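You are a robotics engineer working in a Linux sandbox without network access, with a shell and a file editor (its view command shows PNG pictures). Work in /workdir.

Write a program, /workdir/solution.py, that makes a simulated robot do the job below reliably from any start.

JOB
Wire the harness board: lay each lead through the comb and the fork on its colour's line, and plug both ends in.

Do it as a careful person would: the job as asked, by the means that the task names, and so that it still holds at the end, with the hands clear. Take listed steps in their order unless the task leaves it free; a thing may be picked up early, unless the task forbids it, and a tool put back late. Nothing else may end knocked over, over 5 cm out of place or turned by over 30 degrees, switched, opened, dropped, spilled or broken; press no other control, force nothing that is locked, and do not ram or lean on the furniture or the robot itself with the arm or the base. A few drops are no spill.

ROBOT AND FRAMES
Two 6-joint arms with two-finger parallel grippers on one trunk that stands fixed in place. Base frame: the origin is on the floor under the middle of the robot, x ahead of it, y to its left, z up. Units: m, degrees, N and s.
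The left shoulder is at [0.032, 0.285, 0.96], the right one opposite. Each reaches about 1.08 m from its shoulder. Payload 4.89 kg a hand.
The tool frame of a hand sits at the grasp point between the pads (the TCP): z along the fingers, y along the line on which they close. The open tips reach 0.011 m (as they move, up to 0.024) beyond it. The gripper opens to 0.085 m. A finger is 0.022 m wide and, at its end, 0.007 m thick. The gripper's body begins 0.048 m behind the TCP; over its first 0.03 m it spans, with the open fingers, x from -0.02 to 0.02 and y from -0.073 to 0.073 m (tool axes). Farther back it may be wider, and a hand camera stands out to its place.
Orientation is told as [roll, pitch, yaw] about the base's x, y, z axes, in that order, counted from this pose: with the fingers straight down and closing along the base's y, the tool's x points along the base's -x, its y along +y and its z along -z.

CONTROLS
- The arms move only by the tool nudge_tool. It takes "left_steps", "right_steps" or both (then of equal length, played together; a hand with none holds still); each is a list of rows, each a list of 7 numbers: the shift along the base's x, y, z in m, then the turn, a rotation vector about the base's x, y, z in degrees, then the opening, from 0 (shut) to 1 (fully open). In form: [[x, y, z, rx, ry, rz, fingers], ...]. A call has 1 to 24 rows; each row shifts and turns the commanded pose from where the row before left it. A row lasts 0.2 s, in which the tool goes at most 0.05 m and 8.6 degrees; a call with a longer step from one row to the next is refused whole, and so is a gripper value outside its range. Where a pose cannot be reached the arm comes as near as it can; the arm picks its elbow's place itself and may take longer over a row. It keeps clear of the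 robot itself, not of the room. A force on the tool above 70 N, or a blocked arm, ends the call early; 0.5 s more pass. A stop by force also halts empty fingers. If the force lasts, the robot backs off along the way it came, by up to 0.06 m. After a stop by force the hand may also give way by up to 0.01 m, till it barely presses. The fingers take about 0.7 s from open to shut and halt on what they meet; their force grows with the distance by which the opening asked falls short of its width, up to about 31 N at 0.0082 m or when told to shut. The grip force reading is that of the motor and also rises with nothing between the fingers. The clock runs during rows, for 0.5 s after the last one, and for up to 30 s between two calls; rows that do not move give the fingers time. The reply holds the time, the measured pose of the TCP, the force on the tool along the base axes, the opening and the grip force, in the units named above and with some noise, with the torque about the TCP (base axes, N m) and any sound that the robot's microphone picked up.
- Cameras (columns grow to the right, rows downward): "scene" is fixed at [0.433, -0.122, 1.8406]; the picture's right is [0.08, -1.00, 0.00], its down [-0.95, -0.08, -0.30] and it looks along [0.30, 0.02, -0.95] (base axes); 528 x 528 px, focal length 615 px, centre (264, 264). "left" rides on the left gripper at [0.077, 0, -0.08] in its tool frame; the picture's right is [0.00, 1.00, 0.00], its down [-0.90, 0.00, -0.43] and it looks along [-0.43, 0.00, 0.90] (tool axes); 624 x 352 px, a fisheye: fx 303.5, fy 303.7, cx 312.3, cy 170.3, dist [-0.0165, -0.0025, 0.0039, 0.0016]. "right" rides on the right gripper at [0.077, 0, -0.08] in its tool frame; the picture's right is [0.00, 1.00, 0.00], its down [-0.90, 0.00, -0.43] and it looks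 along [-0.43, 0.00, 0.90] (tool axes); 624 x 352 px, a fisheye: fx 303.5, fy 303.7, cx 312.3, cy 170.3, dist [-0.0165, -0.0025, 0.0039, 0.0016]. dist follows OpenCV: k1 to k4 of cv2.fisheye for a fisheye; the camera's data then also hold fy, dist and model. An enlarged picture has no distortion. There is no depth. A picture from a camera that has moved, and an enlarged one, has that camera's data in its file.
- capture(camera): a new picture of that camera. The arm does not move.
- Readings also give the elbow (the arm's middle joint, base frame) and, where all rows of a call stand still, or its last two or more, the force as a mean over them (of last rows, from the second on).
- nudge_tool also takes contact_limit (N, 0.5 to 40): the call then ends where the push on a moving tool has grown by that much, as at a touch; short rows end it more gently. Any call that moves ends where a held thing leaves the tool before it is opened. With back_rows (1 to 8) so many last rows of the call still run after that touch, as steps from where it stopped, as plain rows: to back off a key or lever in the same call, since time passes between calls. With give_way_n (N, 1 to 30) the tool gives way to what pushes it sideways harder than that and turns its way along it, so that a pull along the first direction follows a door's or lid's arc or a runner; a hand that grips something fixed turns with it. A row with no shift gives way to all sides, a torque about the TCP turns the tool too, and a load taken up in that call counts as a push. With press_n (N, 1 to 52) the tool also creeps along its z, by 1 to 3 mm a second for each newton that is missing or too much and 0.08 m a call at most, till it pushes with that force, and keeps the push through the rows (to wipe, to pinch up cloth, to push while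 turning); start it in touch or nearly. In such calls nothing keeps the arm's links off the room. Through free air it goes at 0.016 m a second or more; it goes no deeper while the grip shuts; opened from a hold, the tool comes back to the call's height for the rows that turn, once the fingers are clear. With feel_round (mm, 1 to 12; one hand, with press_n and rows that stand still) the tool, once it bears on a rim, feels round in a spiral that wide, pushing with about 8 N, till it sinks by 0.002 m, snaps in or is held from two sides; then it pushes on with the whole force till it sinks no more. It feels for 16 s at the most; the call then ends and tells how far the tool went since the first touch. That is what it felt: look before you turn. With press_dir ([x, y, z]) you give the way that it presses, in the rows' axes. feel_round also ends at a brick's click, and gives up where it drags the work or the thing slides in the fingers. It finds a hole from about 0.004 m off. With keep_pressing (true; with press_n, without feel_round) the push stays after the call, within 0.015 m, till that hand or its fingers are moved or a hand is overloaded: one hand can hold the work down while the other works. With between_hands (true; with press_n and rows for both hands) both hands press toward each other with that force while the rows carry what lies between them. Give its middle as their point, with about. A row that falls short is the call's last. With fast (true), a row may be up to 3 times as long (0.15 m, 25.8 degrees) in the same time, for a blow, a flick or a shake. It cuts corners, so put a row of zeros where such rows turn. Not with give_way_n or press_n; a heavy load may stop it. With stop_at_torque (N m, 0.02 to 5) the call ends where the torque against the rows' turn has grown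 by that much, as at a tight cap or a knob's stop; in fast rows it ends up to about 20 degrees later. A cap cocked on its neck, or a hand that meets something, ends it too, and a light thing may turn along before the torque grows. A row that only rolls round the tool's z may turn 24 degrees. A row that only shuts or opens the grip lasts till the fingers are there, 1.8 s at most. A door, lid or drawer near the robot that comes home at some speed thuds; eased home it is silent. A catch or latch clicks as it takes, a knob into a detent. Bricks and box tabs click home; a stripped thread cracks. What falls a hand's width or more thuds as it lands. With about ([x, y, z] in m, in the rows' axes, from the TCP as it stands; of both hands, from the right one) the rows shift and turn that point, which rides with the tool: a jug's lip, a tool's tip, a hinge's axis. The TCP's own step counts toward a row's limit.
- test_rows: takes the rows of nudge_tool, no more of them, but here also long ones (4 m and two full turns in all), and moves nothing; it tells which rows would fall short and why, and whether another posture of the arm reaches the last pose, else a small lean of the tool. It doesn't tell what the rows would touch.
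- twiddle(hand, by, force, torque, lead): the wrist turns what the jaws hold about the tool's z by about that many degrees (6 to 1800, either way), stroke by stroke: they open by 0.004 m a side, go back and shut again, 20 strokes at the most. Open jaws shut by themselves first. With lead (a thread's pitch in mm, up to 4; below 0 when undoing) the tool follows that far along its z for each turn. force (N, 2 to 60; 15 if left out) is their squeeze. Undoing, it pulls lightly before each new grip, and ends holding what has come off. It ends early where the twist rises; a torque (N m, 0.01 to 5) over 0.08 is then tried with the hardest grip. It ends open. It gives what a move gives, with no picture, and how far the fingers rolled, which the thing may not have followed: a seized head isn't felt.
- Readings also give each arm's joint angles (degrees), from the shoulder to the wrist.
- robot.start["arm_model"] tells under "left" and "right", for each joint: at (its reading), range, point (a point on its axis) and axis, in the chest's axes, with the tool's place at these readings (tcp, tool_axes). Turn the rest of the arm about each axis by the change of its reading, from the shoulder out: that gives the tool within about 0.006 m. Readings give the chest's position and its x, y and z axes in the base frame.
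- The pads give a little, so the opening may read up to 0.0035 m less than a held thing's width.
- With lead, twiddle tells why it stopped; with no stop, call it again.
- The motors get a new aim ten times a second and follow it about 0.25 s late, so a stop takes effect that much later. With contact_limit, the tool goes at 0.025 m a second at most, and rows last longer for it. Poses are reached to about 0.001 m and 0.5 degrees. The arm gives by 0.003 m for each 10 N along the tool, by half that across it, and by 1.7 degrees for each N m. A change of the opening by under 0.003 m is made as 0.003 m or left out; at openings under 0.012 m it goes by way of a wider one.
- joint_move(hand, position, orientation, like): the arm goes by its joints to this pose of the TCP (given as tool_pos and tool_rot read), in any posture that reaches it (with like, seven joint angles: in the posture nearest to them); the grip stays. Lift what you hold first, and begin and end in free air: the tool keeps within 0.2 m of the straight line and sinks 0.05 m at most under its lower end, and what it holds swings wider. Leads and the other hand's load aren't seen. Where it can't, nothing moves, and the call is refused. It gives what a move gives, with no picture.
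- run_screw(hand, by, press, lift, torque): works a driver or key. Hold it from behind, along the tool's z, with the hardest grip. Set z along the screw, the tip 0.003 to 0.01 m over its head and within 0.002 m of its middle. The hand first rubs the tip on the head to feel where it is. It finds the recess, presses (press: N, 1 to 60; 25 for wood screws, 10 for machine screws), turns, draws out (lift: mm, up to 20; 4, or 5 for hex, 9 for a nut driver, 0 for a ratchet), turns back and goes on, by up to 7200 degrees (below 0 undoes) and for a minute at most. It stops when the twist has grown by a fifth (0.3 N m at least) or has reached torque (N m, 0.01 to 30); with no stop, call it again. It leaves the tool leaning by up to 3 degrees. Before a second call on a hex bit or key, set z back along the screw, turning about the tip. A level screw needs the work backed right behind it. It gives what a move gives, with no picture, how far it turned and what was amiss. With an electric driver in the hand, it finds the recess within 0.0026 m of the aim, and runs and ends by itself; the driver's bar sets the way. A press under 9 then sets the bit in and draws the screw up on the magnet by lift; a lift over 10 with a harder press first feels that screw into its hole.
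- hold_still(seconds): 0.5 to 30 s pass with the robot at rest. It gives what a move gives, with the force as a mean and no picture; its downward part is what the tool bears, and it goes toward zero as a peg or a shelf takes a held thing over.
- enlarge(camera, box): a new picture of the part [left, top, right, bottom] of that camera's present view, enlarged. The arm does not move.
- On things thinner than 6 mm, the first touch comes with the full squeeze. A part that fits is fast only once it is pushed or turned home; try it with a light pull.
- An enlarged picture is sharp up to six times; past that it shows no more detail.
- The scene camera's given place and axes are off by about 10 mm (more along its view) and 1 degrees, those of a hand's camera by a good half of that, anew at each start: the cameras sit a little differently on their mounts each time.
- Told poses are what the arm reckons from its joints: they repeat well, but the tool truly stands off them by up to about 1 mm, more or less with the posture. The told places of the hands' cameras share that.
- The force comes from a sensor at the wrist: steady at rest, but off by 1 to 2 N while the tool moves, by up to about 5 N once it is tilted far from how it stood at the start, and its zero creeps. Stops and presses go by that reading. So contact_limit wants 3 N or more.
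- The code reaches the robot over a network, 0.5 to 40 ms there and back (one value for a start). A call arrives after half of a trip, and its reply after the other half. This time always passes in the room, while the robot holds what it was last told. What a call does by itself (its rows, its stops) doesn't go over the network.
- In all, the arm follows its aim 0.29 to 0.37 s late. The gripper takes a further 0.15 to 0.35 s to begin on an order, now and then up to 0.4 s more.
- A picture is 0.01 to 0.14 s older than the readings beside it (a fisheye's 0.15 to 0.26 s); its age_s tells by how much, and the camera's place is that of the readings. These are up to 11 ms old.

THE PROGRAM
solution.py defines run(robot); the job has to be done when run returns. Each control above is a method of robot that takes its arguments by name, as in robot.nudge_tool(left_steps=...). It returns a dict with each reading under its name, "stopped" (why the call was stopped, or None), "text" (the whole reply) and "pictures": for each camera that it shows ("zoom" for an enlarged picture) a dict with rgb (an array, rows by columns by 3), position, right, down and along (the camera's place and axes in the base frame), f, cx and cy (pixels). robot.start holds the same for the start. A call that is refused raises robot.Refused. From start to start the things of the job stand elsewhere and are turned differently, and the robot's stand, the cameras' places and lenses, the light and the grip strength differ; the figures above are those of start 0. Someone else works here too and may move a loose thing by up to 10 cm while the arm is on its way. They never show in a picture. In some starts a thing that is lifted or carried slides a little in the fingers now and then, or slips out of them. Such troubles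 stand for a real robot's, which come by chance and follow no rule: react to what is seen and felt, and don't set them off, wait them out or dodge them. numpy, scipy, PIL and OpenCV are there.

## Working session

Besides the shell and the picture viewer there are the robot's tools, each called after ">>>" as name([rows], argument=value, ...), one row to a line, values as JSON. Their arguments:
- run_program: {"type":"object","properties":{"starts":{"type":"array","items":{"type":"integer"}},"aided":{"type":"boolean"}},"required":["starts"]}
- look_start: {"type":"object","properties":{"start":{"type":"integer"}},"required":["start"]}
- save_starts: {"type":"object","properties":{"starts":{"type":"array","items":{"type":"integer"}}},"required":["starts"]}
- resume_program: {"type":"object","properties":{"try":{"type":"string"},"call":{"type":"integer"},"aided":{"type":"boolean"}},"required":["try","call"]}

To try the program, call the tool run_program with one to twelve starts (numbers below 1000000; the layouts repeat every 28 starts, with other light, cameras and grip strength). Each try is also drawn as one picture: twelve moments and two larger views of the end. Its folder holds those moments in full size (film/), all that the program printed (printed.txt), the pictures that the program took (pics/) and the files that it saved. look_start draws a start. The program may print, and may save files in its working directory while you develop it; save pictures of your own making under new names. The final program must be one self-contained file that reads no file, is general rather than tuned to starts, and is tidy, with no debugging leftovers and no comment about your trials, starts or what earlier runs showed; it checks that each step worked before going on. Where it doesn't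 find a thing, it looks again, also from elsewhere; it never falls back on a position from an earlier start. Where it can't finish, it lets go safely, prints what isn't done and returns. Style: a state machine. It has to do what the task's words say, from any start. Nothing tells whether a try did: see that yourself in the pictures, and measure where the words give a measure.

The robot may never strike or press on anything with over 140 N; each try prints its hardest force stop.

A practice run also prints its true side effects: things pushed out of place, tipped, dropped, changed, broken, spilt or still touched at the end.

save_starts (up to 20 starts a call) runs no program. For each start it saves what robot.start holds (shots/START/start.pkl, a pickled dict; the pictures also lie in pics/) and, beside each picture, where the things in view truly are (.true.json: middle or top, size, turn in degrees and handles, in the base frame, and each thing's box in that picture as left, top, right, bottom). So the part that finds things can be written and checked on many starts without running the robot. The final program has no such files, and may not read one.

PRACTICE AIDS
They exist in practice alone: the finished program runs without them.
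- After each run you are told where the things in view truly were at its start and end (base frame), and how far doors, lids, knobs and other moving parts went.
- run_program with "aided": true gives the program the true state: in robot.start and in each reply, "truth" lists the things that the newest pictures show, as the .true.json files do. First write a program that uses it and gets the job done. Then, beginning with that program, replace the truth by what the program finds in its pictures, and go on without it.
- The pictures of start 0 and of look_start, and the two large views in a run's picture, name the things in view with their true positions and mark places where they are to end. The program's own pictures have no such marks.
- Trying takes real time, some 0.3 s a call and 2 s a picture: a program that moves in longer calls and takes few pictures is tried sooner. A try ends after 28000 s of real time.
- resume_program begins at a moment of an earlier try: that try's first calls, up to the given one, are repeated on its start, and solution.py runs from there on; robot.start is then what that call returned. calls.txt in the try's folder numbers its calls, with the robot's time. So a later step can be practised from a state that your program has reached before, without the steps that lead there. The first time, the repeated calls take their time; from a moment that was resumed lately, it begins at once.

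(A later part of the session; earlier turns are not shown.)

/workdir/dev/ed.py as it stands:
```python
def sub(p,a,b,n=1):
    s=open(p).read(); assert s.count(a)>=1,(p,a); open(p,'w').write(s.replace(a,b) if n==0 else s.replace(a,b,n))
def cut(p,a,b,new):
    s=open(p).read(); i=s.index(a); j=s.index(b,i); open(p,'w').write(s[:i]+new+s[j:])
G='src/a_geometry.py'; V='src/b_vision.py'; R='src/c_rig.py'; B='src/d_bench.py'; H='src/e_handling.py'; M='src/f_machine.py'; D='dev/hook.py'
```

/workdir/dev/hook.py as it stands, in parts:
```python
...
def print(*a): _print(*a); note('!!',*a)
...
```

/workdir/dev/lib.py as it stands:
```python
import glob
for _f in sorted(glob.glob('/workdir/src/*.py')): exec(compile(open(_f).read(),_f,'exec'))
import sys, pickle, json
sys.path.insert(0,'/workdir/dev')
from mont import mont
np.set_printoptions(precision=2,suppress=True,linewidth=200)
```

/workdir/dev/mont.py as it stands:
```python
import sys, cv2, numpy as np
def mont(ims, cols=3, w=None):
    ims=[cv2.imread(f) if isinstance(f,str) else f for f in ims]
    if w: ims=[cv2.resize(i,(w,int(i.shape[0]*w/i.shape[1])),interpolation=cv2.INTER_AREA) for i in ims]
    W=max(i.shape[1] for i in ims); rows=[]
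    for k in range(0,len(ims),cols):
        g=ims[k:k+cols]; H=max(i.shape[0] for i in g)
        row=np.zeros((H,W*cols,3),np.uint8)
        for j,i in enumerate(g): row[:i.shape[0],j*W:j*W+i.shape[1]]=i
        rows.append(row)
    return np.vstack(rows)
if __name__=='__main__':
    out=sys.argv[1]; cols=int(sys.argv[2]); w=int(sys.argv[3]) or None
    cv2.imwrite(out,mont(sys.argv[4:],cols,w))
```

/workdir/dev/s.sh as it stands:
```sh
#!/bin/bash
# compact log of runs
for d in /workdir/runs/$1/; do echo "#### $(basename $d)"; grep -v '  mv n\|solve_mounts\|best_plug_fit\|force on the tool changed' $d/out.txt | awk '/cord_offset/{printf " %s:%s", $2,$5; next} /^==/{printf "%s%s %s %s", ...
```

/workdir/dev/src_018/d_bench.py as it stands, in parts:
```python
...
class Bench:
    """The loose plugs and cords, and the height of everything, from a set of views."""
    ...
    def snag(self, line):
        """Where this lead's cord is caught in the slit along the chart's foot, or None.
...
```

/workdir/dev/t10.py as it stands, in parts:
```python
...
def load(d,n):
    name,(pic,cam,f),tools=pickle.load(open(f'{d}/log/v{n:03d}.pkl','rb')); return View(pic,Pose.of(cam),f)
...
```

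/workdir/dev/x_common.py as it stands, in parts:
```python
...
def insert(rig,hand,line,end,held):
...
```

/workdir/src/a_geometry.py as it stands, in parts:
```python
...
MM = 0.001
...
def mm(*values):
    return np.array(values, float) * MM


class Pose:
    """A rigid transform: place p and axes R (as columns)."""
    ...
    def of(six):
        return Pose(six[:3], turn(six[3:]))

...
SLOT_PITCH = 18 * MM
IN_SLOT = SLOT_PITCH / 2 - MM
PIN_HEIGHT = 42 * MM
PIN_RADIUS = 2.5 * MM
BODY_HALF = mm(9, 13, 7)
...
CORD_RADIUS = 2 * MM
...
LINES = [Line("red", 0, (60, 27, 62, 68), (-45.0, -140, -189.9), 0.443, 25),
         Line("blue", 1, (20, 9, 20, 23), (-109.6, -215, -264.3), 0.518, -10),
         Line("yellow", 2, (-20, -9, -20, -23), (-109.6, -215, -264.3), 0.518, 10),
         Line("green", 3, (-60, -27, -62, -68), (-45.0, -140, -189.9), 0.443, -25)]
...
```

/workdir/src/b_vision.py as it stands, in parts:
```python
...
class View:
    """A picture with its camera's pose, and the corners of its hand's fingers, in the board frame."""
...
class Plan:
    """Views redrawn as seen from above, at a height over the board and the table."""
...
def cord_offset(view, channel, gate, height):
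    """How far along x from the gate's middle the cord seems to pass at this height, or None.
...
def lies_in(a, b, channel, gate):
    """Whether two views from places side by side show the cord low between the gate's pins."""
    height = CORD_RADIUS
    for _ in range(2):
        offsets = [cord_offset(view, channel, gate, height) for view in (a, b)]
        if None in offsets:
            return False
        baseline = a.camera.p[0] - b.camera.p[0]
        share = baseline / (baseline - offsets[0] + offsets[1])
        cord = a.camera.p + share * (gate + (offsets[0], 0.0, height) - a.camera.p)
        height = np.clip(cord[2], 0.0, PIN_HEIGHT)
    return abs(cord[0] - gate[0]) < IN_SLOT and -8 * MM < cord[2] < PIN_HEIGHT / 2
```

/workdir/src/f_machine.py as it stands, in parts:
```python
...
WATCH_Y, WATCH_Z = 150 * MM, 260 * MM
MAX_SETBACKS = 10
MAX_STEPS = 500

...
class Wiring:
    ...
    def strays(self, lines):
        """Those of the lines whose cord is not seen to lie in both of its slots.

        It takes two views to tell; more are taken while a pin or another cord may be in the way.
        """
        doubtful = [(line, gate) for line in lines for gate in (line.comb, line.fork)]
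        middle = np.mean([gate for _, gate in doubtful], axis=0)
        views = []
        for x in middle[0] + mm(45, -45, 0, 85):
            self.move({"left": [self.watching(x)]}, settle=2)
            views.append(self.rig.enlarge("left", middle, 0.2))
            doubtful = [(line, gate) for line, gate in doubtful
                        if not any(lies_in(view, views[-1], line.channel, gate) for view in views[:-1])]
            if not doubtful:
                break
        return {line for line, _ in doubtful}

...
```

```bash
cd /workdir && python3 - <<'E'
exec(open('dev/ed.py').read())
sub(V,'''    height = CORD_RADIUS
    for _ in range(2):
        offsets = [cord_offset(view, channel, gate, height) for view in (a, b)]
        if None in offsets:
            return False
        baseline = a.camera.p[0] - b.camera.p[0]
''','''    height, baseline = CORD_RADIUS, a.camera.p[0] - b.camera.p[0]
    for _ in range(2):
        offsets = [cord_offset(view, channel, gate, height) for view in (a, b)]
        if None in offsets or abs(baseline) < 70 * MM:
            return False
''')
sub(V,"< IN_SLOT and -8 * MM < cord[2] < PIN_HEIGHT / 2","< SLOT_PITCH / 2 and abs(cord[2]) < PIN_HEIGHT / 2")
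sub(G,"IN_SLOT = SLOT_PITCH / 2 - MM\n","")
sub(M,"MAX_SETBACKS = 10\n","IN_SLOT = SLOT_PITCH / 2 - MM\nMAX_SETBACKS = 10\n")
sub(M,"mm(45, -45, 0, 85)","mm(45, -45, 0, 90, -90)")
E
ls runs/019_start3/log runs/020_start3/log runs/020_start5/log | head -80; cat dev/t8.py; cat dev/x6.py; cat dev/x_common.py
```

```text
runs/019_start3/log:
s000.pkl
s002.pkl
s014.pkl
start.pkl
v004.pkl
v005.pkl
v007.pkl
v008.pkl
v010.pkl
v011.pkl
v013.pkl
v014.pkl
v016.pkl
v017.pkl
v018.pkl
v019.pkl
v020.pkl
v021.pkl
v023.pkl
v025.pkl
v027.pkl
v029.pkl

runs/020_start3/log:
s000.pkl
s002.pkl
s014.pkl
s021.pkl
s024.pkl
s031.pkl
s038.pkl
s041.pkl
s048.pkl
start.pkl
v004.pkl
v005.pkl
v007.pkl
v008.pkl
v010.pkl
v011.pkl
v013.pkl
v014.pkl
v016.pkl
v017.pkl
v018.pkl
v019.pkl
v020.pkl
v021.pkl
v023.pkl
v024.pkl
v033.pkl
v034.pkl
v035.pkl
v036.pkl
v037.pkl
v038.pkl
v040.pkl
v041.pkl
v050.pkl
v051.pkl
v052.pkl
v053.pkl
v054.pkl
v055.pkl

runs/020_start5/log:
s000.pkl
s002.pkl
s014.pkl
s021.pkl
s024.pkl
s031.pkl
s038.pkl
s041.pkl
s048.pkl
s055.pkl
s058.pkl
start.pkl
v004.pkl
import sys; sys.path.insert(0,'/workdir/dev')
from lib import *
st=pickle.load(open('/workdir/shots/3/start.pkl','rb'))
for h in HANDS:
    a=Arm(st['arm_model'][h],np.array(st['chest position'])); print(h,a.shoulder,a.tool,a.offset,a.wrist_link,a.span)
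print({k:np.round(v,3).tolist() for k,v in st['arm_model']['left'].items()})
def best(h,tip):
    a=Arm(st['arm_model'][h],np.array(st['chest position'])); out=[]
    o=unit(level(tip-a.shoulder))
    for lean in (0,20,35,45,55,65,75,85):
        b=[]
        for d in range(-40,41,10):
            R=attitude(0,lean*np.cross(turn(d*EZ)@o,EZ)); b.append((round(1e3*a.slack(backed(Pose(tip,R),FINGERTIP))),d))
        out.append((lean,)+max(b))
    return out
for name,h,tip in (('3 near corner','right',(1.075,.167,.78)),('5 near corner','left',(1.02,-.24,.78)),('3 far edge','right',(1.10,-.235,.80)),('5 far edge','left',(1.13,.15,.80)),('3 top','right',(1.19,-.22,1.01)),('5 top','right',(1.125,-.25,1.01))):
    print(name,best(h,np.array(tip)))
def MAIN(w):
    w.find_board(); w.calibrate()
    for i in range(3):
        w.survey()
        note('foot',np.array(w.bench.card_foot)*1e3)
        ls=[l for l in LINES if w.bench.snag(l)]
        if not ls: break
        w.line=ls[0]; w.loose=dict(zip(HANDS,w.bench.plugs[w.line])); note(w.bench.snag(w.line))
        w.look()()

GRIP = Pose(mm(-3, 0, 19.5), [[0, -1, 0], [-1, 0, 0], [0, 0, -1]])
def park(rig):
    rig.move({h:[rig.board.inv()@Pose((0.38,0.5*SIDE[h],1.05),attitude(60*SIDE[h]))] for h in HANDS},settle=1)
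def calibrate(rig):
    park(rig)
    pic=rig.robot.capture(camera='scene')['pictures']['scene']; rig.board=find_board(pic)
    sv=View(pic,rig.board.inv()@told_camera(pic)); print('scene',six(rig.board),acquire(sv,1.15))
    shots=[]
    tg={'left':mm(0,215,10),'right':mm(0,-225,10)}
    for yaw,lean,dist in [(90,(0,0,0),.32),(90,(-28,0,0),.27),(10,(0,-25,0),.25),(-50,(0,-5,0),.26)]:
        rig.move({h:[looking_at(tg[h],dist,attitude(yaw*SIDE[h],np.array(lean)*(SIDE[h],1,1)))] for h in HANDS},settle=2)
        for h in HANDS:
            v=rig.enlarge(h,tg[h],0.3); c0=v.camera; n=acquire(v,dist); print(h,n,six(c0.inv()@v.camera))
            M=rig.told(h)@CAMERA_MOUNT
            if n>60: shots.append((h,M,v.camera@told_camera(v.picture).inv()@M))
        rig.board,me,worst=solve_mounts(rig.board,shots); rig.mount_error.update(me)
        print(six(rig.board),[six(m) for m in me.values()],worst)
    rig.scene_error=rig.board@sv.camera@told_camera(pic).inv()
    return sv
def save_state(rig): _pk.dump((rig.board.six(),{h:m.six() for h,m in rig.mount_error.items()},rig.scene_error.six(),{h:m.six() for h,m in rig.lens_on_tool.items()},{k:rig.robot.start[k] for k in('pictures','arm_model')}),open('/workdir/dev/state.pkl','wb'))
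def spot(rig,hand,line,guess):
    v=rig.enlarge(hand,guess.p,0.08)
    pl=Plan(v,guess.p-0.06,guess.p+0.06,.007,0.5*MM).plugs(line.channel)
    P,share=fit_plug(v,line.channel,pl[0][1],spread(mm(5,5,1),(4,4,10)),mm(3,2,1,.5,.4)); print('spot',hand,six(guess),six(P),share)
    return P
def inhand(rig,hand,line,held,width=0.06):
    T=rig.tool(hand); v=rig.enlarge(hand,(T@held)((0,0.01,0)),width)
    P,share=fit_plug(v,line.channel,T@held,spread(mm(.7,4,4),(10,.4,.4)),mm(3,2,1,.5,.3),T); H=T.inv()@P
    print('inhand',hand,six(GRIP.inv()@H),round(share,2),rig.gap(hand)); return H,v
def resumed(robot,name='state'):
    b,m,e,l,st=_pk.load(open('/workdir/dev/%s.pkl'%name,'rb'))
    robot.start={**robot.start,**st}
    rig=Rig(robot); rig.board=Pose.of(b); rig.mount_error={h:Pose.of(v) for h,v in m.items()}; rig.scene_error=Pose.of(e); rig.lens_on_tool={h:Pose.of(v) for h,v in l.items()}
    for h in HANDS: rig.opening[h]=0 if rig.reading[h+'_grip_force']>10 else min(1,rig.gap(h)/FULL_GAP)
    return rig
def say(rig,h,tag=''): print(tag,h,'n',rig.robot.n,'tool',rig.tool(h).p*1e3,'F',rig.force(h),'gap',rig.gap(h),(rig.reading['stopped'] or '')[:60],rig.reading.get('heard'))
_out=open('out.txt','w'); _print=print
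def print(*a): _print(*a,file=_out,flush=True)
def run(robot):
    robot=Rec(robot)
    try: main(robot)
    finally: robot.dump()
def insert(rig,hand,line,end,held):
    seat=line.seat(end); d=seat.R[:,1]; pre=seat.shifted(-.016*d)
    H,v=inhand(rig,hand,line,held,.075); c0=v.camera; plug=c0.inv()@rig.tool(hand)@H
    n=align_view(v,mm(2.4,1.5,.8,.5),spread(1.5*MM,.1)); print(n,six(c0.inv()@v.camera)); P=v.camera@plug; print('err',six(seat.inv()@P))
    T=seat@P.inv()@rig.tool(hand)
    rig.go(hand,T.shifted(-.013*d),settle=2); say(rig,hand,'pre')
    rig.go(hand,T.shifted(.015*d),step=.002,contact_limit=28); say(rig,hand,'push'); print('depth',(rig.tool(hand).p-T.p)@d*1e3)
    inhand(rig,hand,line,H)
    rig.go(hand,T.shifted(-.002*d),settle=3); say(rig,hand,'pull'); print('depth',(rig.tool(hand).p-T.p)@d*1e3)
    rig.go(hand,T,settle=2); say(rig,hand,'rest')
    rig.grip(hand,.028); rig.go(hand,rig.goal(hand).shifted(.02*EZ),settle=2); rig.enlarge(hand,seat.p,.08)
    rig.go(hand,rig.goal(hand).shifted(.08*EZ))

def boot(p,yaw,pitch): return Pose(p,turn(yaw*EZ)@turn(pitch*EX))@Pose(.023*EY)
def snap(rig,tag=''):
    a=rig.capture('left').rgb; b=rig.enlarge('scene',np.zeros(3),.66).rgb
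    b=b[b.shape[0]//2-130:b.shape[0]//2+130]; b=cv2.resize(b,(624,int(624*b.shape[0]/b.shape[1])))
    im=np.vstack([a[:215],b])[...,::-1].copy(); cv2.putText(im,'%s n%d'%(tag,rig.robot.n),(4,20),0,.7,(255,0,255),2); cv2.imwrite('s%03d.png'%rig.robot.n,im)
```

```bash
cd /workdir && grep -n "bench" runs/018_start3/out.txt runs/018_start5/out.txt | cut -c1-330 | head -20; bash dev/s.sh 018_start3 | cut -c1-200| head -30; python3 - <<'E'
import json,glob
for s in (3,5):
    for f in glob.glob(f'/workdir/shots/{s}/pics/*scene.true.json'):
        d=json.load(open(f))
        for t in (d if isinstance(d,list) else d.get('things',d)): print(s,t)
E
```

```text
runs/018_start3/out.txt:14:   bench {'red': ([[255, 290, 81], [152, -179, -84]], np.float64(0.0)), 'blue': ([[181, 268, 81], [189, -289, -108]], np.float64(1.0)), 'yellow': ([[125, 253, 93], [145, -312, -87]], np.float64(0.0)), 'green': ([[-105, 177, 93], [-115, -314, -90]], np.float64(0.0))}
runs/018_start3/out.txt:84:   bench {'red': ([[255, 290, 81], [152, -179, -84]], np.float64(0.0)), 'blue': ([[181, 268, 81], [189, -289, -108]], np.float64(1.0)), 'yellow': ([[125, 253, 93], [145, -312, -87]], np.float64(0.0))}
runs/018_start3/out.txt:103:   bench {'red': ([[255, 290, 81], [151, -179, -87]], np.float64(0.0)), 'blue': ([[181, 267, 84], [189, -289, -108]], np.float64(1.0)), 'yellow': ([[81, 217, 96], [146, -340, -87]], np.float64(0.0))}
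runs/018_start3/out.txt:157:   bench {'red': ([[255, 290, 81], [151, -179, -87]], np.float64(0.0)), 'blue': ([[181, 267, 81], [189, -289, -108]], np.float64(1.0))}
runs/018_start3/out.txt:164:   bench {'red': ([[259, 292, 99], [151, -170, -96]], np.float64(0.0)), 'blue': ([[181, 267, 81], [190, -291, -105]], np.float64(1.0))}
runs/018_start3/out.txt:170:   bench {'red': ([[259, 292, 99], [151, -170, -96]], np.float64(0.0)), 'blue': ([[181, 267, 81], [190, -291, -105]], np.float64(1.0))}
runs/018_start3/out.txt:176:   bench {'red': ([[259, 292, 99], [151, -170, -96]], np.float64(0.0)), 'blue': ([[181, 267, 81], [190, -291, -105]], np.float64(1.0))}
runs/018_start3/out.txt:182:   bench {'red': ([[259, 292, 99], [151, -170, -96]], np.float64(0.0)), 'blue': ([[181, 267, 81], [190, -291, -105]], np.float64(1.0))}
runs/018_start3/out.txt:188:   bench {'red': ([[259, 291, 99], [151, -170, -96]], np.float64(0.0)), 'blue': ([[181, 267, 81], [190, -291, -105]], np.float64(1.0))}
runs/018_start3/out.txt:194:   bench {'red': ([[259, 291, 99], [151, -170, -96]], np.float64(0.0)), 'blue': ([[181, 267, 81], [190, -291, -105]], np.float64(1.0))}
runs/018_start3/out.txt:279:   bench {'red': ([[260, 291, 96], [-43, 43, -177]], 0.0)}
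runs/018_start5/out.txt:14:   bench {'red': ([[163, 221, 90], [166, -268, -90]], np.float64(0.0)), 'blue': ([[202, 274, 96], [250, -286, -93]], np.float64(0.0)), 'yellow': ([[100, 382, 93], [139, -181, -87]], np.float64(0.0)), 'green': ([[-125, 348, 90], [-127, -141, -90]], np.float64(0.0))}
runs/018_start5/out.txt:71:   bench {'red': ([[163, 221, 90], [166, -268, -90]], np.float64(0.0)), 'blue': ([[202, 274, 96], [251, -286, -93]], np.float64(0.0)), 'yellow': ([[100, 382, 93], [139, -181, -87]], np.float64(0.0))}
runs/018_start5/out.txt:125:   bench {'red': ([[163, 221, 90], [166, -268, -90]], np.float64(0.0)), 'blue': ([[202, 274, 96], [251, -286, -93]], np.float64(0.0))}
runs/018_start5/out.txt:188:   bench {'red': ([[95, -157, -90]], 0.0), 'blue': ([[202, 274, 96], [251, -286, -93]], 0.0)}
runs/018_start5/out.txt:232:   bench {'blue': ([[202, 274, 96], [251, -286, -93]], 0.0)}
runs/018_start5/out.txt:239:   bench {'blue': ([[203, 253, 90], [277, -289, -111]], 0.0)}
runs/018_start5/out.txt:246:   bench {'blue': ([[203, 243, 90], [306, -294, -105]], 0.0)}
runs/018_start5/out.txt:253:   bench {'blue': ([[203, 240, 93], [312, -295, -108]], 0.0)}
runs/018_start5/out.txt:339:   bench {'blue': ([[17, -231, -102]], 0.0)}
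#### 018_start3
 | n0 t0 find_board | n2 t3 calibrate
n14 t16 survey | n21 t20 look green | n24 t25 relocate | n31 t38 look green | n34 t42 grasp | n38 t49 carry | n42 t57 plug_junction | n49 t66 lay_comb n52:-2.6 n54:-2.2 | n54 t71 lay_fork n56:3.5 n58:
n72 t93 survey | n79 t96 look yellow | n82 t102 relocate | n89 t115 look yellow
n91 t118 survey | n98 t122 look yellow | n101 t128 grasp | n105 t135 carry | n109 t143 plug_junction | n116 t152 lay_comb n119:-0.6 n121:0.3 | n121 t157 lay_fork n123:-3.5 n125:-0.8 | n125 t161 lay_sl
n137 t177 survey | n144 t181 shift_card
n147 t191 survey | n154 t195 shift_card
!! red: a place is out of the left hand's reach
 | n154 t195 recover
n154 t195 survey | n161 t197 shift_card
!! red: a place is out of the left hand's reach
 | n161 t197 recover
n161 t197 survey | n168 t199 shift_card
!! red: a place is out of the left hand's reach
 | n168 t199 recover
n168 t199 survey | n175 t201 shift_card
!! red: a place is out of the left hand's reach
 | n175 t201 recover
n175 t201 survey | n182 t203 shift_card
!! red: a place is out of the left hand's reach
 | n182 t203 recover
n182 t203 survey | n189 t205 look blue | n192 t210 relocate | n199 t224 look blue | n202 t227 relocate | n209 t241 look blue | n212 t245 grasp | n216 t252 carry | n220 t260 plug_junction | n227 t269 l
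n252 t297 survey | n259 t300 shift_card
!! red: a place is out of the left hand's reach
 | n259 t300 recover
ABORT

3 {'name': 'sensor lead', 'centre': [1.022, 0.003, 0.745], 'corners': [[1.078, 0.216, 0.748], [1.078, 0.216, 0.748], [0.978, -0.21, 0.747], [0.978, -0.21, 0.747]], 'top_z': 0.748, 'box': [187, 119, 303, 282]}
3 {'name': 'lead plug', 'centre': [1.082, 0.236, 0.747], 'size': [0.018, 0.014, 0.046], 'yaw': -10.0, 'tilt': 89, 'foot_top_z': [0.74, 0.755], 'box': [175, 105, 190, 121]}
3 {'name': 'lead plug', 'centre': [0.979, -0.231, 0.747], 'size': [0.018, 0.014, 0.046], 'yaw': -176.0, 'tilt': 90, 'foot_top_z': [0.74, 0.754], 'box': [302, 280, 328, 302]}
3 {'name': 'sensor lead', 'centre': [1.013, -0.065, 0.743], 'corners': [[1.023, -0.322, 0.747], [1.006, 0.193, 0.747], [1.006, 0.193, 0.747], [1.023, -0.322, 0.747]], 'top_z': 0.747, 'box': [164, 142, 377, 310]}
3 {'name': 'lead plug', 'centre': [1.008, 0.214, 0.747], 'size': [0.018, 0.014, 0.046], 'yaw': -7.0, 'tilt': 90, 'foot_top_z': [0.74, 0.754], 'box': [150, 127, 166, 144]}
3 {'name': 'lead plug', 'centre': [1.016, -0.342, 0.747], 'size': [0.018, 0.014, 0.046], 'yaw': 162.0, 'tilt': 90, 'foot_top_z': [0.74, 0.754], 'box': [375, 309, 396, 337]}
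3 {'name': 'sensor lead', 'centre': [0.963, -0.082, 0.743], 'corners': [[0.972, -0.343, 0.747], [0.954, 0.179, 0.747], [0.954, 0.179, 0.747], [0.972, -0.343, 0.747]], 'top_z': 0.747, 'box': [145, 159, 363, 339]}
3 {'name': 'lead plug', 'centre': [0.953, 0.2, 0.747], 'size': [0.018, 0.014, 0.046], 'yaw': 2.0, 'tilt': 90, 'foot_top_z': [0.74, 0.754], 'box': [128, 145, 147, 161]}
3 {'name': 'lead plug', 'centre': [0.973, -0.364, 0.747], 'size': [0.018, 0.014, 0.046], 'yaw': -178.0, 'tilt': 90, 'foot_top_z': [0.74, 0.754], 'box': [362, 337, 390, 362]}
3 {'name': 'sensor lead', 'centre': [0.719, -0.122, 0.743], 'corners': [[0.724, 0.102, 0.747], [0.724, 0.102, 0.747], [0.713, -0.345, 0.747], [0.713, -0.345, 0.747]], 'top_z': 0.747, 'box': [126, 326, 227, 451]}
3 {'name': 'lead plug', 'centre': [0.724, 0.123, 0.747], 'size': [0.018, 0.014, 0.046], 'yaw': -1.0, 'tilt': 90, 'foot_top_z': [0.74, 0.754]}
3 {'name': 'lead plug', 'centre': [0.713, -0.366, 0.747], 'size': [0.018, 0.014, 0.046], 'yaw': 179.0, 'tilt': 90, 'foot_top_z': [0.74, 0.754], 'box': [225, 449, 252, 481]}
5 {'name': 'sensor lead', 'centre': [0.943, -0.073, 0.743], 'corners': [[0.944, -0.297, 0.747], [0.942, 0.15, 0.747], [0.942, 0.15, 0.747], [0.944, -0.297, 0.747]], 'top_z': 0.747, 'box': [188, 173, 398, 197]}
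5 {'name': 'lead plug', 'centre': [0.942, 0.171, 0.747], 'size': [0.018, 0.014, 0.046], 'yaw': 0.0, 'tilt': 90, 'foot_top_z': [0.74, 0.754], 'box': [166, 191, 189, 202]}
5 {'name': 'lead plug', 'centre': [0.944, -0.318, 0.747], 'size': [0.018, 0.014, 0.046], 'yaw': -180.0, 'tilt': 90, 'foot_top_z': [0.74, 0.754], 'box': [398, 167, 420, 178]}
5 {'name': 'sensor lead', 'centre': [1.002, -0.056, 0.745], 'corners': [[1.029, -0.314, 0.75], [0.982, 0.204, 0.747], [0.982, 0.204, 0.747], [1.029, -0.314, 0.75]], 'top_z': 0.752, 'box': [162, 134, 401, 181]}
5 {'name': 'lead plug', 'centre': [0.98, 0.225, 0.747], 'size': [0.018, 0.014, 0.046], 'yaw': 5.0, 'tilt': 90, 'foot_top_z': [0.74, 0.754], 'box': [139, 176, 162, 188]}
5 {'name': 'lead plug', 'centre': [1.028, -0.335, 0.748], 'size': [0.018, 0.014, 0.046], 'yaw': 178.0, 'tilt': 85, 'foot_top_z': [0.739, 0.757], 'box': [400, 129, 422, 140]}
5 {'name': 'sensor lead', 'centre': [0.898, 0.051, 0.743], 'corners': [[0.916, -0.209, 0.747], [0.879, 0.312, 0.747], [0.879, 0.312, 0.747], [0.916, -0.209, 0.747]], 'top_z': 0.747, 'box': [113, 190, 359, 233]}
5 {'name': 'lead plug', 'centre': [0.878, 0.333, 0.747], 'size': [0.018, 0.014, 0.046], 'yaw': 4.0, 'tilt': 90, 'foot_top_z': [0.74, 0.754], 'box': [91, 228, 114, 240]}
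5 {'name': 'lead plug', 'centre': [0.918, -0.23, 0.747], 'size': [0.018, 0.014, 0.046], 'yaw': -176.0, 'tilt': 90, 'foot_top_z': [0.74, 0.754], 'box': [358, 183, 381, 194]}
5 {'name': 'sensor lead', 'centre': [0.652, 0.053, 0.743], 'corners': [[0.651, -0.17, 0.747], [0.653, 0.277, 0.747], [0.653, 0.277, 0.747], [0.651, -0.17, 0.747]], 'top_z': 0.747, 'box': [137, 316, 357, 340]}
5 {'name': 'lead plug', 'centre': [0.653, 0.298, 0.747], 'size': [0.018, 0.014, 0.046], 'yaw': 0.0, 'tilt': 90, 'foot_top_z': [0.74, 0.754], 'box': [117, 335, 138, 346]}
5 {'name': 'lead plug', 'centre': [0.651, -0.191, 0.747], 'size': [0.018, 0.014, 0.046], 'yaw': 180.0, 'tilt': 90, 'foot_top_z': [0.74, 0.754], 'box': [357, 310, 380, 321]}
```

```bash
cd /workdir && sed -i '/np.round(v,3)/d' dev/t8.py && python3 dev/t8.py; python3 - <<'E'
import sys; sys.path.insert(0,'/workdir/dev')
from lib import *
ims=[]
for d in ('018_start3','018_start5'):
    vs=[]
    for k in range(16,22):
        name,(pic,cam,f),tools=pickle.load(open(f'runs/{d}/log/v{k:03d}.pkl','rb')); vs.append(View(pic,Pose.of(cam),f))
    b=Bench(vs,{l:set() for l in LINES}); print(d,np.array(b.card_foot)*1e3,[ (l.name,b.snag(l)) for l in LINES])
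    im=Plan(vs,mm(70,-420),mm(400,420),.004,0.5*MM).rgb[::-1,::-1,::-1].copy(); ims.append(im)
cv2.imwrite('view/a.png',np.vstack(ims))
E
```

```text
left [0.06 0.42 0.96] 0.24207966995704522 -0.1340088603531612 0.09999485629148255 0.8170549822273168
right [ 0.06 -0.42  0.96] 0.24196956512335058 0.13394911659177816 0.1000575778604474 0.8169352501677185
3 near corner [(0, -251, 40), (20, -163, 0), (35, -112, 0), (45, -90, 0), (55, -77, 0), (65, -76, 0), (75, -87, 0), (85, -108, 0)]
5 near corner [(0, -244, 40), (20, -155, 0), (35, -105, 0), (45, -82, 0), (55, -70, 0), (65, -69, 0), (75, -79, 0), (85, -101, 0)]
3 far edge [(0, -137, 40), (20, -47, 0), (35, 5, 0), (45, 29, 0), (55, 42, 0), (65, 43, 0), (75, 32, 0), (85, 10, 0)]
5 far edge [(0, -184, 40), (20, -94, 0), (35, -42, 0), (45, -19, 0), (55, -6, 0), (65, -4, 0), (75, -14, 0), (85, -35, 0)]
3 top [(0, -270, 40), (20, -174, 0), (35, -111, 0), (45, -78, 0), (55, -54, 0), (65, -40, 0), (75, -38, 0), (85, -47, 0)]
5 top [(0, -204, 40), (20, -107, 0), (35, -43, 0), (45, -10, 0), (55, 15, 0), (65, 30, 0), (75, 32, 0), (85, 23, 0)]
018_start3 [[ 232. -197.   -5.]
 [ 223.  217.   -5.]] [('red', (array([ 0.22,  0.22, -0.01]), array([-0.02,  1.  ,  0.  ]), np.float64(0.045011104492485465))), ('blue', None), ('yellow', None), ('green', None)]
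018_start5 [[ 217. -186.   -5.]
 [ 312.  218.   -5.]] [('red', None), ('blue', (array([ 0.22, -0.19, -0.01]), array([-0.23, -0.97, -0.  ]), np.float64(0.053595100880537996))), ('yellow', None), ('green', None)]
```

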